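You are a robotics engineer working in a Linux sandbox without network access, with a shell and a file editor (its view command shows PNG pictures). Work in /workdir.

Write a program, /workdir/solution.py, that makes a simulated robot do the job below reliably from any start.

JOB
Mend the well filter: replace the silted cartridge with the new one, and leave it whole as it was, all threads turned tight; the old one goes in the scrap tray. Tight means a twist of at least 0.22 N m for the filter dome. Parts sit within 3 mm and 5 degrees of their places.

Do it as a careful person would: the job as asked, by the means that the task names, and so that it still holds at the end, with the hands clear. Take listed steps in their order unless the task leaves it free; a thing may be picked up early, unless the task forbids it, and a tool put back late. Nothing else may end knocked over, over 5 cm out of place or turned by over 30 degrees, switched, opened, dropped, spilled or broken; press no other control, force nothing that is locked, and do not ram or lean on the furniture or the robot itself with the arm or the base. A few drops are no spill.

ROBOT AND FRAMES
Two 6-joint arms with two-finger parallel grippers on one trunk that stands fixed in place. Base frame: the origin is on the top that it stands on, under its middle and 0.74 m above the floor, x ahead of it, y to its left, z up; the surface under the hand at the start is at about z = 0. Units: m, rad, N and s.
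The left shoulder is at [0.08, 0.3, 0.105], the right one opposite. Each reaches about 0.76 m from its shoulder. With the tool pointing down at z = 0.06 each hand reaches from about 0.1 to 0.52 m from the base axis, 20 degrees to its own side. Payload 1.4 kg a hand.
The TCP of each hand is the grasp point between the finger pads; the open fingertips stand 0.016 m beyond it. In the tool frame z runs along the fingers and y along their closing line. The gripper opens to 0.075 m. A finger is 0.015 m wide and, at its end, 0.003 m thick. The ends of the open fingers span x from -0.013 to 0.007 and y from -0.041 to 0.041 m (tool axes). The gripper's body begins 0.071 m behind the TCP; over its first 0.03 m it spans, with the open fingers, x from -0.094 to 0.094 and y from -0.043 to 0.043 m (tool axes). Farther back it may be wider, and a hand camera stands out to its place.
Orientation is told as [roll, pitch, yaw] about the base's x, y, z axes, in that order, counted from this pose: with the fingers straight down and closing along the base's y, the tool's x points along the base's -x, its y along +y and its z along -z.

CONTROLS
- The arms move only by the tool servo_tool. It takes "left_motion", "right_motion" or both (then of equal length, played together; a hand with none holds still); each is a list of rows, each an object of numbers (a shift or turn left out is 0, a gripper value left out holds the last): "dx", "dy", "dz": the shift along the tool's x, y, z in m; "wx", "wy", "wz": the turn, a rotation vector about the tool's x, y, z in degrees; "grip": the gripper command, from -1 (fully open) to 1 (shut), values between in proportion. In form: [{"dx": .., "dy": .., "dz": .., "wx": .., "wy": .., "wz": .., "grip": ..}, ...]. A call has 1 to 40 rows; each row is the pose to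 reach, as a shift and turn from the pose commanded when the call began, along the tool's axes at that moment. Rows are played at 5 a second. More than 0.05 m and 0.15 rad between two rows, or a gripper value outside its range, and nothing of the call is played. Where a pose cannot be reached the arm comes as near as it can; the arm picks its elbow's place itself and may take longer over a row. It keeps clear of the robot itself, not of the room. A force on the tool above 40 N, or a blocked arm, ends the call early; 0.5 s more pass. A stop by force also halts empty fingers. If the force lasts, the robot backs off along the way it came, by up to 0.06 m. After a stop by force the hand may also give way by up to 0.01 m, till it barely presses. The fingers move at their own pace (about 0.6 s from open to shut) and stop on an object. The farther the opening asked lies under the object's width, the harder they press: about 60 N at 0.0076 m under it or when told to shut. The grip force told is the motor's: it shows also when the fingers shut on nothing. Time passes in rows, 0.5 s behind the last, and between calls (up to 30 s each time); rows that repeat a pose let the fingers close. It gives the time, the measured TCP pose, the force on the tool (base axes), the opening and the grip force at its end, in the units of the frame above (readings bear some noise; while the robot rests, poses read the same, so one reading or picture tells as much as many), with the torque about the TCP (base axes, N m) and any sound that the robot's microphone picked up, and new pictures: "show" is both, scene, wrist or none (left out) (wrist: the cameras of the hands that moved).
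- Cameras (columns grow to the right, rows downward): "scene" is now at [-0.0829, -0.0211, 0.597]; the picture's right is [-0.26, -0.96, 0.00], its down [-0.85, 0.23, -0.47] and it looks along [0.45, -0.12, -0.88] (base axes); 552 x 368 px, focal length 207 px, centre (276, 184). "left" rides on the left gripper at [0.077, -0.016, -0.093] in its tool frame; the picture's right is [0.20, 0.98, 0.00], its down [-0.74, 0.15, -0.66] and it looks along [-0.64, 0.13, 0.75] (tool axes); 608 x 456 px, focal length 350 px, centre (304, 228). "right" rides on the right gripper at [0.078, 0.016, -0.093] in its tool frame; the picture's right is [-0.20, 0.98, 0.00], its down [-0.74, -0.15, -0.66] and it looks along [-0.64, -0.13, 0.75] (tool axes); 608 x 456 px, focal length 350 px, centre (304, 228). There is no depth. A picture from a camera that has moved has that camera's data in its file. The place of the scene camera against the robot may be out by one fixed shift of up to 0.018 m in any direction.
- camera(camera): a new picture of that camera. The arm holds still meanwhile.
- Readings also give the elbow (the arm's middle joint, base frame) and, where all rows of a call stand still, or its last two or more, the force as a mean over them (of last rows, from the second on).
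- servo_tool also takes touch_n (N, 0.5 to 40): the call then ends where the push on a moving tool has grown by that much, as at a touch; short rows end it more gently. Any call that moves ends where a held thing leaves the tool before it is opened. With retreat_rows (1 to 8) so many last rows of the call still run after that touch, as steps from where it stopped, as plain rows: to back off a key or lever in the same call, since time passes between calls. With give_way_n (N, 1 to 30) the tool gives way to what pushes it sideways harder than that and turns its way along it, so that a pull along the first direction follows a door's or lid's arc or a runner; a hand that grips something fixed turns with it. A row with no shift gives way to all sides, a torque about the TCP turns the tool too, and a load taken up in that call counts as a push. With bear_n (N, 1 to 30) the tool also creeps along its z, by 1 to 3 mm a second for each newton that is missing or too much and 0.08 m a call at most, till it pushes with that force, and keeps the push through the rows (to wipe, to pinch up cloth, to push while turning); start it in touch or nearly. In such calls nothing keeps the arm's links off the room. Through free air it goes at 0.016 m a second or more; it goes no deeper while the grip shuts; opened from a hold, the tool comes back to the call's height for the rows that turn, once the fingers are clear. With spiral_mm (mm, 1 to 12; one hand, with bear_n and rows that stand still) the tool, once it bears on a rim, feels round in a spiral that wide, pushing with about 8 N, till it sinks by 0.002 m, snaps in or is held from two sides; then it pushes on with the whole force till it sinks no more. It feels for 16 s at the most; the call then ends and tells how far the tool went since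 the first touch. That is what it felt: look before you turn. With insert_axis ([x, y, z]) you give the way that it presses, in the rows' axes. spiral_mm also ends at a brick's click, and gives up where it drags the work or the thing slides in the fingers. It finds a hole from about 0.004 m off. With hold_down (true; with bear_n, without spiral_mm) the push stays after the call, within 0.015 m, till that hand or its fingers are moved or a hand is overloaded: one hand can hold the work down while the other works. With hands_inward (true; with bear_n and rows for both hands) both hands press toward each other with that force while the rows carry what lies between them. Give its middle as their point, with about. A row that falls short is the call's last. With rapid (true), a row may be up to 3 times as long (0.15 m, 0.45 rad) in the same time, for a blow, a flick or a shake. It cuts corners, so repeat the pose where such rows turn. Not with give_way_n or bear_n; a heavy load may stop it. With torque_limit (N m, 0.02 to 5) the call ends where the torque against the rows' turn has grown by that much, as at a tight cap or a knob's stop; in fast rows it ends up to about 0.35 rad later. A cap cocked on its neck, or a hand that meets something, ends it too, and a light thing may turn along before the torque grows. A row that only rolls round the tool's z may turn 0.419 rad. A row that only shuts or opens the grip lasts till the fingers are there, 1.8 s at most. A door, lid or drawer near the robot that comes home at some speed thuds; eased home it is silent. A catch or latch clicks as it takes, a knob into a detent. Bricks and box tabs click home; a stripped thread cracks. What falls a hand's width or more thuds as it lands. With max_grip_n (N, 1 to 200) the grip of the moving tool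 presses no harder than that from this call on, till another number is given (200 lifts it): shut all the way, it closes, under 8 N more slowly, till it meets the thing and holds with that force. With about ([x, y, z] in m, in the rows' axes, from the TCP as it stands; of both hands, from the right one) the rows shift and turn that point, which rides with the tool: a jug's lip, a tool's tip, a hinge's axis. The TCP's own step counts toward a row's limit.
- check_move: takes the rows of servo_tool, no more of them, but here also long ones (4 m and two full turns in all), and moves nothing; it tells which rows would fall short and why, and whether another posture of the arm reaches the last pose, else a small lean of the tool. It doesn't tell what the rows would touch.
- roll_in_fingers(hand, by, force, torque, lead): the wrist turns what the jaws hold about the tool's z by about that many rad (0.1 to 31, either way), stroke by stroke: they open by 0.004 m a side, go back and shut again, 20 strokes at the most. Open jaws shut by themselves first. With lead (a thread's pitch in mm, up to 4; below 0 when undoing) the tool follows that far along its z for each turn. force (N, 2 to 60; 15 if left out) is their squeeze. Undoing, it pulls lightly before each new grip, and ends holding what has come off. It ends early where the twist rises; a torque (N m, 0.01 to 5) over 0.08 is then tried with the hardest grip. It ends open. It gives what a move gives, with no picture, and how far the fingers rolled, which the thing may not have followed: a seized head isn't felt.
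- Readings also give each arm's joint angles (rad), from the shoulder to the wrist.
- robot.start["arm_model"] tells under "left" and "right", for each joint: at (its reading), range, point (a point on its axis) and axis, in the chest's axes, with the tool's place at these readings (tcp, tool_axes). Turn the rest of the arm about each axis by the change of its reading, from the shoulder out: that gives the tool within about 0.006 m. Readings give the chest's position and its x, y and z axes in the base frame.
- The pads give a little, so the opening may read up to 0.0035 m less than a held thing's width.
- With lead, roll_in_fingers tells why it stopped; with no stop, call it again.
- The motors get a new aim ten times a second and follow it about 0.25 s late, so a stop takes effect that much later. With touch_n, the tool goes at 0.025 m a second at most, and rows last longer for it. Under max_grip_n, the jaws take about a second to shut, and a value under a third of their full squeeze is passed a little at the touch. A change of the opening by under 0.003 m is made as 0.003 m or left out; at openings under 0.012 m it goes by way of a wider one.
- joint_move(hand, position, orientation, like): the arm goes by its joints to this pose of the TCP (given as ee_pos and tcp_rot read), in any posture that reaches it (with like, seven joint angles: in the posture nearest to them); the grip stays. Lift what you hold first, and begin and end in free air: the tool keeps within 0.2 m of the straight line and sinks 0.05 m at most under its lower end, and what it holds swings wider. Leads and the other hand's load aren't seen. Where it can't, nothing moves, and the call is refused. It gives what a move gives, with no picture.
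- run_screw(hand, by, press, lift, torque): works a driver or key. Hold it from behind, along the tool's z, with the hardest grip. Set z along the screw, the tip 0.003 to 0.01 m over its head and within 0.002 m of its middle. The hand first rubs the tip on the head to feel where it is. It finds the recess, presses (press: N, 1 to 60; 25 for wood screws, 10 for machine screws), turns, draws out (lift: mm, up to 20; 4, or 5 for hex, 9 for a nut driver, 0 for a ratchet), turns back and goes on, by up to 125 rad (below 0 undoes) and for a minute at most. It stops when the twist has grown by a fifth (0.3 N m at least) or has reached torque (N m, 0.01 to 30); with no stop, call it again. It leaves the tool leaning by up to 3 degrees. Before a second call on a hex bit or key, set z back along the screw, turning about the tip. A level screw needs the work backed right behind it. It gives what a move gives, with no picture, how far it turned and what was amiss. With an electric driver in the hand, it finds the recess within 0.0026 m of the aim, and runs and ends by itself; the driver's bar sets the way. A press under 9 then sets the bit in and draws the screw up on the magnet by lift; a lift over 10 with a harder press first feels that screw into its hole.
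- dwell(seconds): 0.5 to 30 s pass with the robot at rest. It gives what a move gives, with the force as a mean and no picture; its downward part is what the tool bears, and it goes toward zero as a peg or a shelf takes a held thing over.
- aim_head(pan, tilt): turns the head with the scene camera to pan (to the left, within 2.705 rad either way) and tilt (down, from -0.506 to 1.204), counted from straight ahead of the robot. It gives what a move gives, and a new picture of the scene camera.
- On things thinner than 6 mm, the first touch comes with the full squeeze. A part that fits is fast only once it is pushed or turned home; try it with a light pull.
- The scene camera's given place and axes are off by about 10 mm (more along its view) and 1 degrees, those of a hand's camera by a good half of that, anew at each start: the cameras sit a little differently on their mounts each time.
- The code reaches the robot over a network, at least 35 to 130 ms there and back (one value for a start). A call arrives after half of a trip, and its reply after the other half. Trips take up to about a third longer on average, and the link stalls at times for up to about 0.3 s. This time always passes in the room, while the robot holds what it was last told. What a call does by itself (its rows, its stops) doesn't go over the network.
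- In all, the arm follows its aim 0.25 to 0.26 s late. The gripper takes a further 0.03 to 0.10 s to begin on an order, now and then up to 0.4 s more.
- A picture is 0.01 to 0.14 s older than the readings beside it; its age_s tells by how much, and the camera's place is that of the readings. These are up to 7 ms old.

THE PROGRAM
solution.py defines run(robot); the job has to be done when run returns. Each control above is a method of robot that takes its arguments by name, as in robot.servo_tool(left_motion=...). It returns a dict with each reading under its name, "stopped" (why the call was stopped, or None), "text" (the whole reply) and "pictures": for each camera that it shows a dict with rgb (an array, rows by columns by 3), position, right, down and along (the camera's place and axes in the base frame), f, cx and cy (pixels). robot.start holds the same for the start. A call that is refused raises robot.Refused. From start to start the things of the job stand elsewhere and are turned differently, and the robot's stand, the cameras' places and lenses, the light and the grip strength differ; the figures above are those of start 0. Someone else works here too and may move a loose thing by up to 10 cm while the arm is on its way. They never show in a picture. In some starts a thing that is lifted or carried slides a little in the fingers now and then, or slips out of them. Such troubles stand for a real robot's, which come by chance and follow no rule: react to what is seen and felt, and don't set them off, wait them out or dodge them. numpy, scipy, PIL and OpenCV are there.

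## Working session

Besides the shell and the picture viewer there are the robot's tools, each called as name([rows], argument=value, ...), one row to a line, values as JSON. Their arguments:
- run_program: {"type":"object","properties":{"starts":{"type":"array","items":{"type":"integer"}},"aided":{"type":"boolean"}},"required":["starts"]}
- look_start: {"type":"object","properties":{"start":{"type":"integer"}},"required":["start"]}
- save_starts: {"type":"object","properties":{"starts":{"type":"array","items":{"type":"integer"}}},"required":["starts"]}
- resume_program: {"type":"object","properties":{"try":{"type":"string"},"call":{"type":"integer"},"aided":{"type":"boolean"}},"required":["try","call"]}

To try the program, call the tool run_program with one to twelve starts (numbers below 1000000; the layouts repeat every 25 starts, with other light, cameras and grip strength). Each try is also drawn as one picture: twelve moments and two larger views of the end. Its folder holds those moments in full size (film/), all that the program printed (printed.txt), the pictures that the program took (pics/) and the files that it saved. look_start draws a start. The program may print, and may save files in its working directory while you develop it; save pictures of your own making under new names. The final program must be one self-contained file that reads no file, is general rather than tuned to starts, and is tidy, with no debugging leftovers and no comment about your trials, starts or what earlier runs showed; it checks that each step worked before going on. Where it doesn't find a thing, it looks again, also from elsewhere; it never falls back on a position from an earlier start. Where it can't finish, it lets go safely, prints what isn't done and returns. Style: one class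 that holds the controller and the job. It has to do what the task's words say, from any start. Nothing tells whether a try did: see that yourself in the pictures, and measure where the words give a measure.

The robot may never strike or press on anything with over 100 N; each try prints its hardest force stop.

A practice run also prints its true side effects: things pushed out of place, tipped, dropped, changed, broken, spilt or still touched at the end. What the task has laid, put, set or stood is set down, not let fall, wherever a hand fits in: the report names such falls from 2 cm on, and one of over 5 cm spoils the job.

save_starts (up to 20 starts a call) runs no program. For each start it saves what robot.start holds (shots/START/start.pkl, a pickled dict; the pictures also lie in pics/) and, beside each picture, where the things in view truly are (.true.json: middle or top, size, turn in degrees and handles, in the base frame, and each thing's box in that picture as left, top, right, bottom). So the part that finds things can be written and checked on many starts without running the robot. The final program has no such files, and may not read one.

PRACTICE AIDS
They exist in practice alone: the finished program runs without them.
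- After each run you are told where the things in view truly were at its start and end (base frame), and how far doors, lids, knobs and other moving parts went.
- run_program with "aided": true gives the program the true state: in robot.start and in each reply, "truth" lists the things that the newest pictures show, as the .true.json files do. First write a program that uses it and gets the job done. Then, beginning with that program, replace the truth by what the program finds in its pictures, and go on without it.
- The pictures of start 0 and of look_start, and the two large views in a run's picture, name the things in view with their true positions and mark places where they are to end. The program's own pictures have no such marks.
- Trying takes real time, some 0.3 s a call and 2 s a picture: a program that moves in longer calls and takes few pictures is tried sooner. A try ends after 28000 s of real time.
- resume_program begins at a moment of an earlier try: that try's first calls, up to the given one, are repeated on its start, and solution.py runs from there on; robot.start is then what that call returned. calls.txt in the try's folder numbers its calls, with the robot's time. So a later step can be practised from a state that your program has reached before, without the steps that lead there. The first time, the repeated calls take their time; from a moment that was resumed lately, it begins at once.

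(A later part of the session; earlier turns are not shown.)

View /workdir/runs/067_start323/film.png

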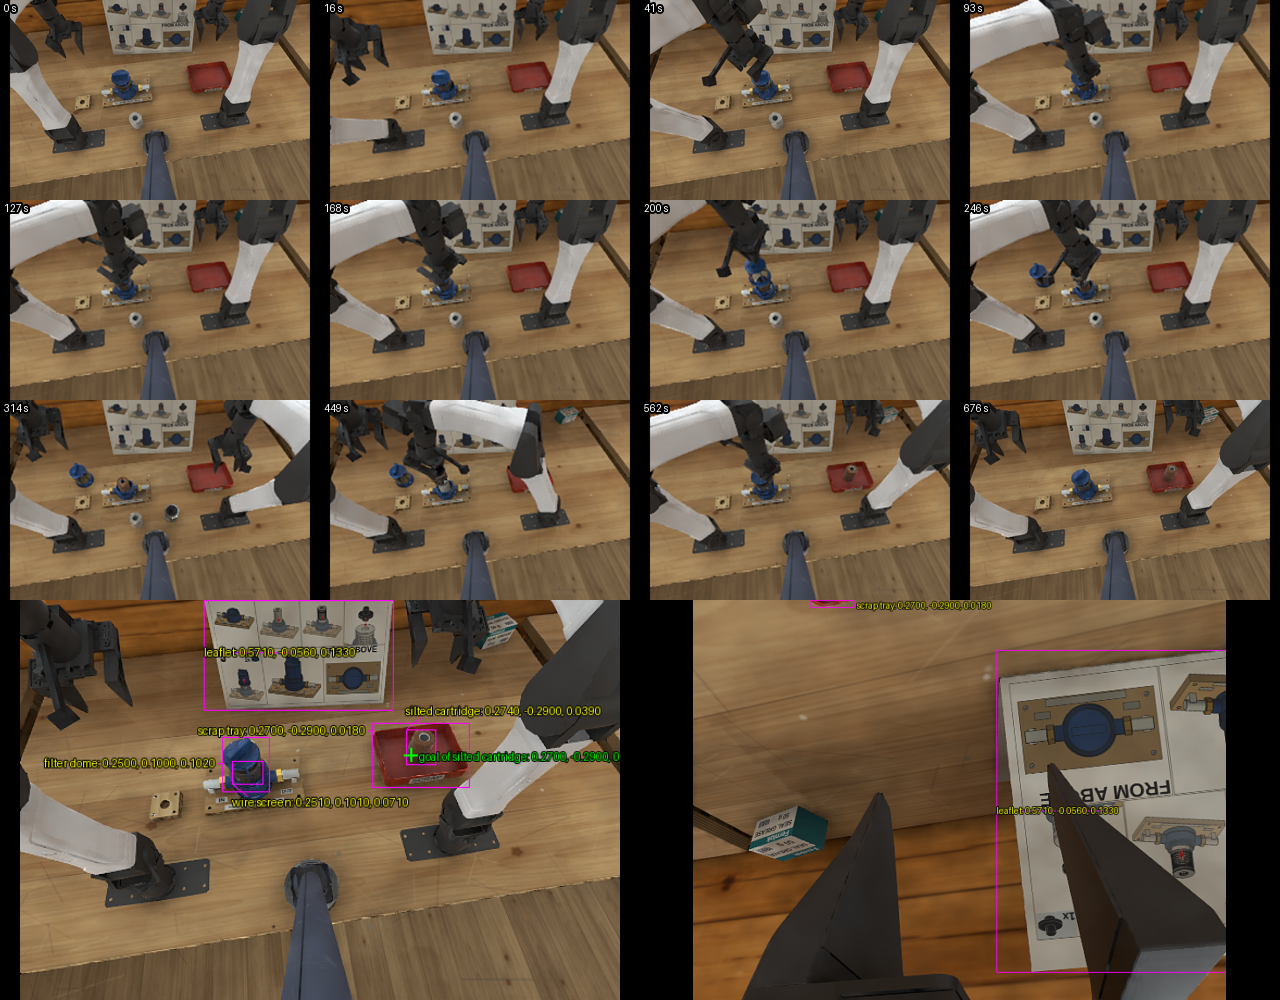

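run_program(starts=[334,336,337,338,339,340,341,342,343,344,346,347])

```text
start 334: the program ran to its end; ended at 596 s after 339 calls; force stops 0; side effects: none; picture: runs/068_start334/film.png
truly, at the start (base frame, m): new cartridge middle [0.445, -0.256, 0.035], turned 63.0 degrees; wire screen middle [0.247, -0.177, 0.071], turned -45.0 degrees; filter dome middle [0.247, -0.177, 0.102], turned -45.0 degrees; scrap tray middle [0.537, -0.438, 0.018], turned -45.0 degrees; leaflet middle [0.534, -0.073, 0.133], turned -58.0 degrees
truly, at the end (base frame, m): wire screen middle [0.249, -0.176, 0.071], turned -44.0 degrees; filter dome middle [0.247, -0.177, 0.102], turned 34.0 degrees; silted cartridge middle [0.486, -0.418, 0.039], turned -94.0 degrees; scrap tray middle [0.537, -0.438, 0.018], turned -45.0 degrees; leaflet middle [0.534, -0.073, 0.133], turned -58.0 degrees
The dome binds at 1.02 N m, on its seat.

start 336: the program ran to its end; ended at 630 s after 346 calls; force stops 0; side effects: none; picture: runs/068_start336/film.png
truly, at the start (base frame, m): new cartridge middle [0.35, -0.326, 0.035], turned 155.0 degrees; wire screen middle [0.247, -0.177, 0.071], turned -45.0 degrees; filter dome middle [0.247, -0.177, 0.102], turned -45.0 degrees; scrap top [0.537, -0.438, 0.004], turned -45.0 degrees; scrap tray middle [0.537, -0.438, 0.018], turned -45.0 degrees; leaflet middle [0.539, -0.009, 0.133], turned -43.0 degrees
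truly, at the end (base frame, m): wire screen middle [0.248, -0.176, 0.07], turned 3.0 degrees; filter dome middle [0.247, -0.177, 0.102], turned 37.0 degrees; silted cartridge middle [0.489, -0.42, 0.039], turned -98.0 degrees; leaflet middle [0.539, -0.009, 0.133], turned -43.0 degrees; scrap tray middle [0.537, -0.438, 0.018], turned -45.0 degrees
The dome binds at 0.95 N m, on its seat.

start 337: the program ran to its end; ended at 605 s after 331 calls; force stops 0; side effects: none; picture: runs/068_start337/film.png
truly, at the start (base frame, m): new cartridge middle [0.414, -0.323, 0.035], turned 115.0 degrees; wire screen middle [0.247, -0.177, 0.071], turned -45.0 degrees; filter dome middle [0.247, -0.177, 0.102], turned -45.0 degrees; scrap top [0.537, -0.438, 0.004], turned -45.0 degrees; scrap tray middle [0.537, -0.438, 0.018], turned -45.0 degrees; leaflet middle [0.607, -0.177, 0.133], turned -58.0 degrees
truly, at the end (base frame, m): wire screen middle [0.248, -0.177, 0.07], turned -14.0 degrees; filter dome middle [0.247, -0.177, 0.102], turned 32.0 degrees; silted cartridge middle [0.488, -0.42, 0.039], turned -92.0 degrees; scrap tray middle [0.537, -0.438, 0.018], turned -45.0 degrees; leaflet middle [0.607, -0.177, 0.133], turned -58.0 degrees
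The dome binds at 1.14 N m, on its seat.

start 338: the program ran to its end; ended at 612 s after 343 calls; force stops 0; side effects: none; picture: runs/068_start338/film.png
truly, at the start (base frame, m): new cartridge middle [0.438, -0.327, 0.035], turned 163.0 degrees; wire screen middle [0.283, -0.212, 0.071], turned -45.0 degrees; filter dome middle [0.283, -0.212, 0.102], turned -40.0 degrees; silted cartridge middle [0.283, -0.212, 0.063], turned -45.0 degrees; leaflet middle [0.475, -0.101, 0.133], turned -50.0 degrees; scrap tray middle [0.573, -0.474, 0.018], turned -45.0 degrees
truly, at the end (base frame, m): new cartridge middle [0.284, -0.212, 0.063], turned -157.0 degrees; wire screen middle [0.284, -0.212, 0.07], turned -46.0 degrees; filter dome middle [0.283, -0.212, 0.102], turned 24.0 degrees; silted cartridge middle [0.52, -0.454, 0.039], turned -85.0 degrees; leaflet middle [0.475, -0.101, 0.133], turned -50.0 degrees; scrap tray middle [0.573, -0.474, 0.018], turned -45.0 degrees
The dome binds at 1.29 N m, on its seat.

start 339: the program ran to its end; ended at 605 s after 334 calls; force stops 0; side effects: none; picture: runs/068_start339/film.png
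truly, at the start (base frame, m): new cartridge middle [0.239, -0.369, 0.035], turned 46.0 degrees; wire screen middle [0.247, -0.177, 0.071], turned -45.0 degrees; filter dome middle [0.247, -0.177, 0.102], turned -45.0 degrees; scrap top [0.537, -0.438, 0.004], turned -45.0 degrees; scrap tray middle [0.537, -0.438, 0.018], turned -45.0 degrees; leaflet middle [0.584, -0.111, 0.133], turned -37.0 degrees
truly, at the end (base frame, m): wire screen middle [0.247, -0.176, 0.071], turned -44.0 degrees; filter dome middle [0.247, -0.177, 0.102], turned 31.0 degrees; silted cartridge middle [0.487, -0.42, 0.039], turned -92.0 degrees; scrap tray middle [0.537, -0.438, 0.018], turned -45.0 degrees; leaflet middle [0.584, -0.111, 0.133], turned -37.0 degrees
The dome binds at 1.07 N m, on its seat.

start 340: the program ran to its end; ended at 644 s after 361 calls; force stops 0; side effects: none; picture: runs/068_start340/film.png
truly, at the start (base frame, m): new cartridge middle [0.319, 0.386, 0.035], turned 40.0 degrees; wire screen middle [0.389, 0.318, 0.071], turned -135.0 degrees; sealing bung middle [0.389, 0.318, 0.106], turned -135.0 degrees; filter dome middle [0.389, 0.318, 0.102], turned -135.0 degrees; silted cartridge middle [0.389, 0.318, 0.063], turned -135.0 degrees; scrap top [0.214, 0.1, 0.004], turned 126.0 degrees; scrap tray middle [0.214, 0.1, 0.018], turned 126.0 degrees; leaflet middle [0.569, 0.02, 0.133], turned -148.0 degrees; seal grease box middle [0.159, -0.499, 0.028], turned -120.0 degrees
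truly, at the end (base frame, m): wire screen middle [0.389, 0.319, 0.071], turned -134.0 degrees; filter dome middle [0.389, 0.318, 0.102], turned 17.0 degrees; silted cartridge middle [0.213, 0.1, 0.039], turned 169.0 degrees; scrap tray middle [0.214, 0.1, 0.018], turned 126.0 degrees; leaflet middle [0.569, 0.02, 0.133], turned -148.0 degrees; seal grease box middle [0.159, -0.499, 0.028], turned -120.0 degrees
The dome binds at 1.05 N m, on its seat.

start 341: the program ran to its end; ended at 648 s after 358 calls; force stops 0; side effects: none; picture: runs/068_start341/film.png
truly, at the start (base frame, m): new cartridge middle [0.224, -0.141, 0.035], turned 113.0 degrees; wire screen middle [0.25, 0.1, 0.071], turned -90.0 degrees; filter dome middle [0.25, 0.1, 0.102], turned -90.0 degrees; scrap top [0.27, -0.29, 0.004], turned -90.0 degrees; scrap tray middle [0.27, -0.29, 0.018], turned -90.0 degrees; leaflet middle [0.598, 0.035, 0.133], turned -99.0 degrees; seal grease box middle [0.665, -0.64, 0.028], turned -75.0 degrees
truly, at the end (base frame, m): wire screen middle [0.251, 0.1, 0.071], turned -90.0 degrees; filter dome middle [0.25, 0.1, 0.102], turned -49.0 degrees; silted cartridge middle [0.271, -0.289, 0.039], turned -169.0 degrees; scrap top [0.27, -0.29, 0.004], turned -90.0 degrees; scrap tray middle [0.27, -0.29, 0.018], turned -90.0 degrees; leaflet middle [0.598, 0.035, 0.133], turned -99.0 degrees
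The dome binds at 0.98 N m, on its seat.

start 342: the program ran to its end; ended at 615 s after 341 calls; force stops 0; side effects: none; picture: runs/068_start342/film.png
truly, at the start (base frame, m): new cartridge middle [0.364, -0.36, 0.035], turned -145.0 degrees; wire screen middle [0.212, -0.212, 0.071], turned -45.0 degrees; filter dome middle [0.212, -0.212, 0.102], turned -45.0 degrees; scrap top [0.502, -0.474, 0.004], turned -45.0 degrees; leaflet middle [0.571, -0.137, 0.133], turned -57.0 degrees; scrap tray middle [0.502, -0.474, 0.018], turned -45.0 degrees
truly, at the end (base frame, m): wire screen middle [0.213, -0.21, 0.071], turned -46.0 degrees; filter dome middle [0.212, -0.212, 0.102], turned 25.0 degrees; silted cartridge middle [0.455, -0.454, 0.039], turned -146.0 degrees; leaflet middle [0.571, -0.137, 0.133], turned -57.0 degrees; scrap tray middle [0.502, -0.474, 0.018], turned -45.0 degrees
The dome binds at 1.04 N m, on its seat.

start 343: the program ran to its end; ended at 626 s after 338 calls; force stops 0; side effects: none; picture: runs/068_start343/film.png
truly, at the start (base frame, m): new cartridge middle [0.497, -0.208, 0.035], turned 24.0 degrees; wire screen middle [0.247, -0.177, 0.071], turned -45.0 degrees; filter dome middle [0.247, -0.177, 0.102], turned -45.0 degrees; scrap tray middle [0.537, -0.438, 0.018], turned -45.0 degrees; leaflet middle [0.523, 0.021, 0.133], turned -37.0 degrees
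truly, at the end (base frame, m): wire screen middle [0.247, -0.176, 0.071], turned -45.0 degrees; filter dome middle [0.247, -0.177, 0.102], turned 29.0 degrees; silted cartridge middle [0.49, -0.418, 0.039], turned -108.0 degrees; leaflet middle [0.523, 0.021, 0.133], turned -37.0 degrees; scrap tray middle [0.537, -0.438, 0.018], turned -45.0 degrees
The dome binds at 1.00 N m, on its seat.

start 344: the program ran to its end; ended at 615 s after 343 calls; force stops 0; side effects: none; picture: runs/068_start344/film.png
truly, at the start (base frame, m): new cartridge middle [0.377, -0.293, 0.035], turned 62.0 degrees; wire screen middle [0.247, -0.177, 0.071], turned -45.0 degrees; filter dome middle [0.247, -0.177, 0.102], turned -45.0 degrees; scrap top [0.537, -0.438, 0.004], turned -45.0 degrees; scrap tray middle [0.537, -0.438, 0.018], turned -45.0 degrees; leaflet middle [0.544, -0.06, 0.133], turned -47.0 degrees
truly, at the end (base frame, m): wire screen middle [0.249, -0.177, 0.071], turned -13.0 degrees; filter dome middle [0.247, -0.177, 0.102], turned 34.0 degrees; silted cartridge middle [0.496, -0.421, 0.039], turned -94.0 degrees; scrap tray middle [0.537, -0.438, 0.018], turned -45.0 degrees; leaflet middle [0.544, -0.06, 0.133], turned -47.0 degrees
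The dome binds at 1.20 N m, on its seat.

start 346: the program ran to its end; ended at 651 s after 339 calls; force stops 0; side effects: none; picture: runs/068_start346/film.png
truly, at the start (base frame, m): new cartridge middle [0.124, -0.012, 0.035], turned 46.0 degrees; wire screen middle [0.25, 0.1, 0.071], turned -90.0 degrees; filter dome middle [0.25, 0.1, 0.102], turned -90.0 degrees; scrap top [0.27, -0.29, 0.004], turned -90.0 degrees; scrap tray middle [0.27, -0.29, 0.018], turned -90.0 degrees; leaflet middle [0.536, 0.077, 0.133], turned -85.0 degrees; seal grease box middle [0.665, -0.64, 0.028], turned -75.0 degrees
truly, at the end (base frame, m): wire screen middle [0.251, 0.101, 0.071], turned -90.0 degrees; filter dome middle [0.25, 0.1, 0.102], turned -45.0 degrees; silted cartridge middle [0.269, -0.29, 0.039], turned 178.0 degrees; scrap top [0.27, -0.29, 0.004], turned -90.0 degrees; scrap tray middle [0.27, -0.29, 0.018], turned -90.0 degrees; leaflet middle [0.536, 0.077, 0.133], turned -85.0 degrees
The dome binds at 0.98 N m, on its seat.

start 347: the program ran to its end; ended at 676 s after 345 calls; force stops 0; side effects: none; picture: runs/068_start347/film.png
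truly, at the start (base frame, m): new cartridge middle [0.324, 0.051, 0.035], turned 137.0 degrees; wire screen middle [0.2, 0.15, 0.071], turned -90.0 degrees; filter dome middle [0.2, 0.15, 0.102], turned -90.0 degrees; scrap top [0.22, -0.24, 0.004], turned -90.0 degrees; leaflet middle [0.517, 0.148, 0.133], turned -79.0 degrees; scrap tray middle [0.22, -0.24, 0.018], turned -90.0 degrees; seal grease box middle [0.615, -0.59, 0.028], turned -75.0 degrees
truly, at the end (base frame, m): wire screen middle [0.2, 0.149, 0.07], turned -87.0 degrees; filter dome middle [0.2, 0.15, 0.102], turned -41.0 degrees; silted cartridge middle [0.236, -0.227, 0.039], turned -87.0 degrees; scrap top [0.22, -0.24, 0.004], turned -90.0 degrees; scrap tray middle [0.22, -0.24, 0.018], turned -90.0 degrees; leaflet middle [0.517, 0.148, 0.133], turned -79.0 degrees; seal grease box middle [0.615, -0.59, 0.028], turned -75.0 degrees
The dome binds at 0.96 N m, on its seat.
```

```bash
cd /workdir; cmp solution.py runs/068_start347/solution.py && cmp solution.py runs/067_start323/solution.py && echo same; cat runs/06[78]_start*/printed.txt | sed 's/[0-9.]* N m/# N m/' | sort | uniq -c; cat runs/06[78]_start*/printed.txt | grep -o "[0-9.]* N m" | sort -n | sed -n '1p;$p'; grep -c "^class " solution.py; python - <<'E'
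import cv2,glob,numpy as np
ims=[]
for f in sorted(glob.glob('/workdir/runs/06[78]_start*/film.png')):
    im=cv2.resize(cv2.imread(f)[600:1000,20:620],None,fx=0.62,fy=0.62,interpolation=cv2.INTER_AREA)
    cv2.putText(im,f.split('start')[1][:3],(4,20),0,0.7,(255,255,255),2); ims.append(im)
cv2.imwrite('/workdir/work/ends.png',np.vstack([np.hstack(ims[i:i+4]) for i in range(0,24,4)]))
E
```

```text
same
     24 The dome binds at # N m, on its seat.
0.94 N m
1.33 N m
1
```

View /workdir/work/ends.png

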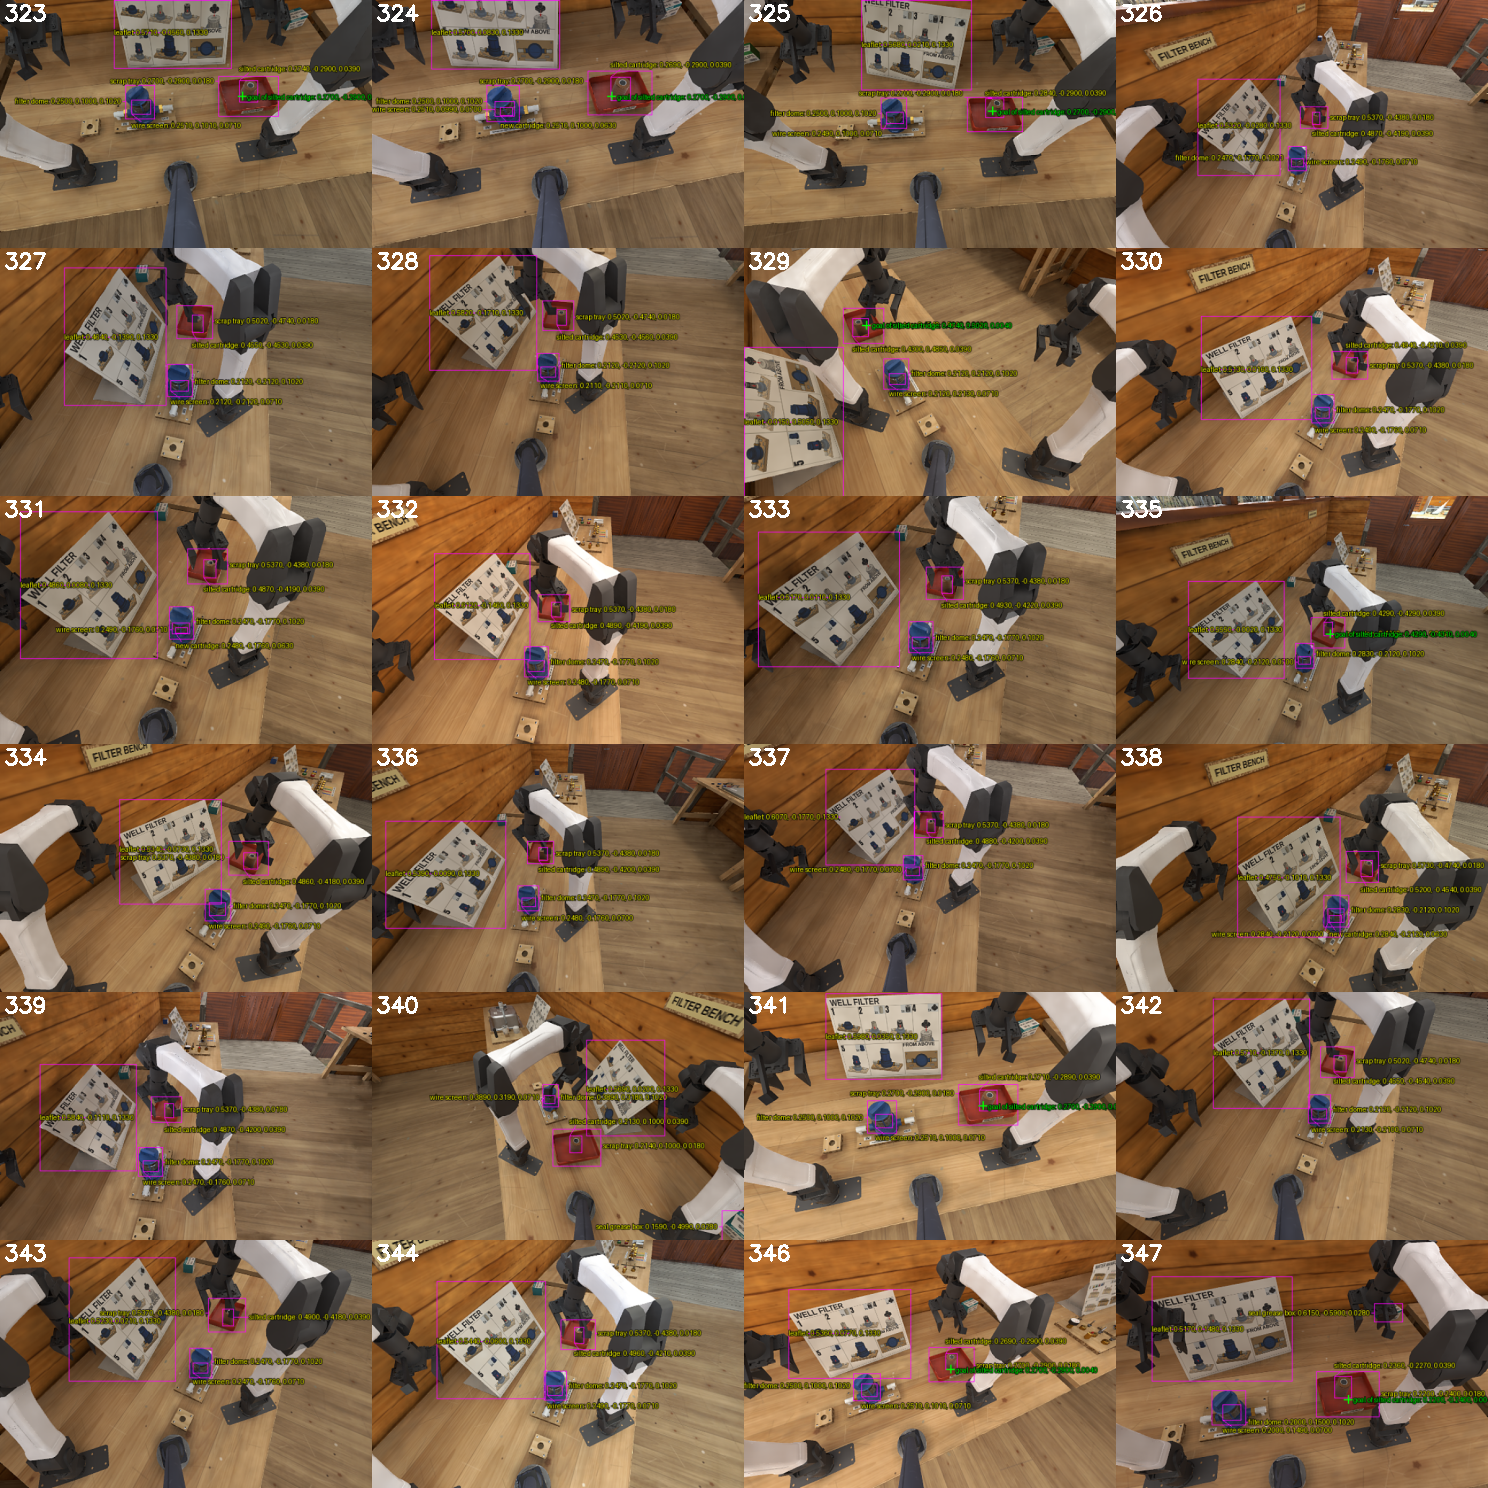

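```bash
cd /workdir && ls -la solution.py && python3 -m py_compile solution.py && echo compiled && wc -l solution.py && grep -nE "^class |^def |^import |^from " solution.py && echo "--- file access / truth use:" && (grep -nE "open\(|np\.load|pickle|imread|imwrite|truth|\.save\(" solution.py || echo none) && ls && ls tries 2>/dev/null | tail -30
```

```text
-rw-r--r-- 1 agent agent 88255 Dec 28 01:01 solution.py
compiled
1708 solution.py
10:from contextlib import suppress
11:from types import SimpleNamespace as Record
13:import cv2
14:import numpy as np
15:from scipy.linalg import block_diag
16:from scipy.ndimage import map_coordinates
17:from scipy.spatial import ConvexHull
18:from scipy.spatial.transform import Rotation
29:def pose(shift=(0, 0, 0), turn=(0, 0, 0)):
37:def framed(position, axes):
44:def camera_pose(picture):
48:def upright(point, yaw=0.0):
52:def raised(place, height):
56:def turned(place, turn, pivot):
61:def gap(start, end):
67:def blend(start, end, share):
72:def between(start, end, step):
79:def direction(heading):
83:def hand_pose(point, heading, tilt):
88:def apply(place, points):
92:def norm(vectors):
96:def wrap(angle, period=2 * np.pi):
100:def align(yaw, near):
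105:def yaw_of(place):
110:def lean_of(place, heading):
115:def is_upright(place):
119:def spun(place, like):
124:def ramp(values, low, high):
128:def grid(*axes):
132:def span(half, step):
136:def batches(places):
140:def standing(rows):
150:def box(xs, ys, zs):
154:def prism(radius, bottom, top, count=24):
159:def line(start, end, outward, material, step=3.0):
167:def polygon(corners, material, step=3.0):
176:def plate(x, y, z, length, width, material, step=3.0):
181:def disc(x, y, z, radius, material, count):
187:def drum(radius, bottom, top, material, ends=(-1, 1), step=3.0):
195:def arc(radius, height):
200:def shape(solids, edges=(), drums=(), wall=0, grip=0, reach=0, stride=8, period=0):
216:def outline(form, eyes):
233:def resting(form, tilt):
239:def distance(form, points):
244:def blocks(form, eye, points, shrink=0.8 * MM):
255:def cartridge(material, core):
260:def dome(rib, grip):
266:def finger_section(z, back, outer):
366:class FilterService:
1707:def run(robot):
--- file access / truth use:
none
__pycache__
chk.sh
lg.sh
lq.sh
mk.sh
mkd.sh
pics
runs
shots
solution.py
src
start0
work
```

View /workdir/work/ends.png

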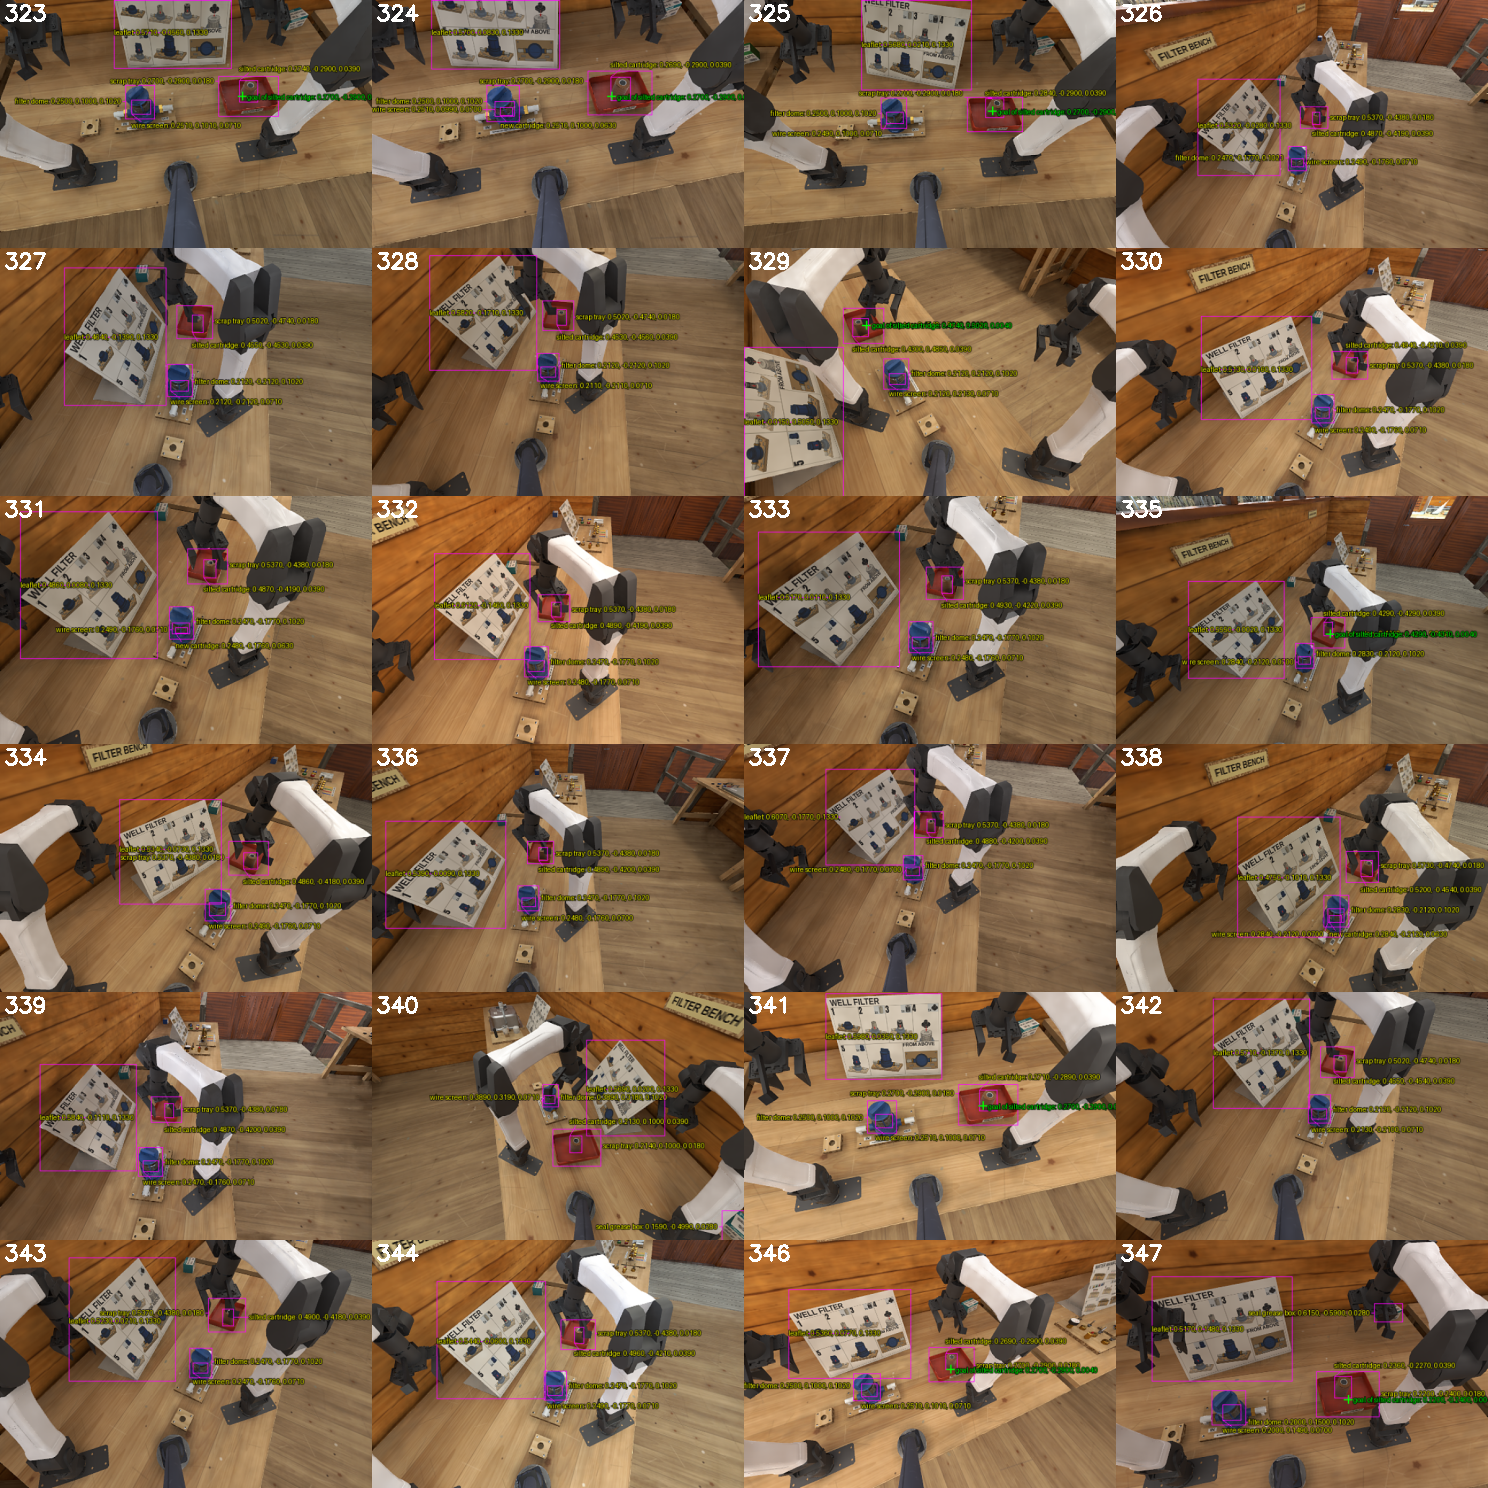

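```bash
cd /workdir && ls runs | grep -E "^0?41" ; for d in $(ls -d runs/*041* 2>/dev/null); do if [ -d "$d" ]; then echo "== $d"; if [ -f "$d/printed.txt" ]; then tail -n 3 "$d/printed.txt" | cut -c1-220; else ls "$d" | head -30; fi; fi; done
```

```text
041_start250
041_start252
041_start253
041_start255
041_start259
041_start262
041_start264
041_start265
041_start267
041_start269
041_start272
041_start274
== runs/041_start250
calls 344 real 1059
== runs/041_start252
Trying again, because there is no clear way for the arm.
Stopped, because there is no clear way for the arm. Not done: refit the screen, refit the dome, tighten the dome
calls 219 real 694
== runs/041_start253
calls 326 real 1035
== runs/041_start255
calls 332 real 999
== runs/041_start259
calls 327 real 956
== runs/041_start262
calls 333 real 991
== runs/041_start264
calls 331 real 1000
== runs/041_start265
calls 352 real 949
== runs/041_start267
calls 334 real 946
== runs/041_start269
calls 344 real 999
== runs/041_start272
Trying again, because the old cartridge isn't where it was set down.
calls 364 real 1096
== runs/041_start274
calls 356 real 980
```

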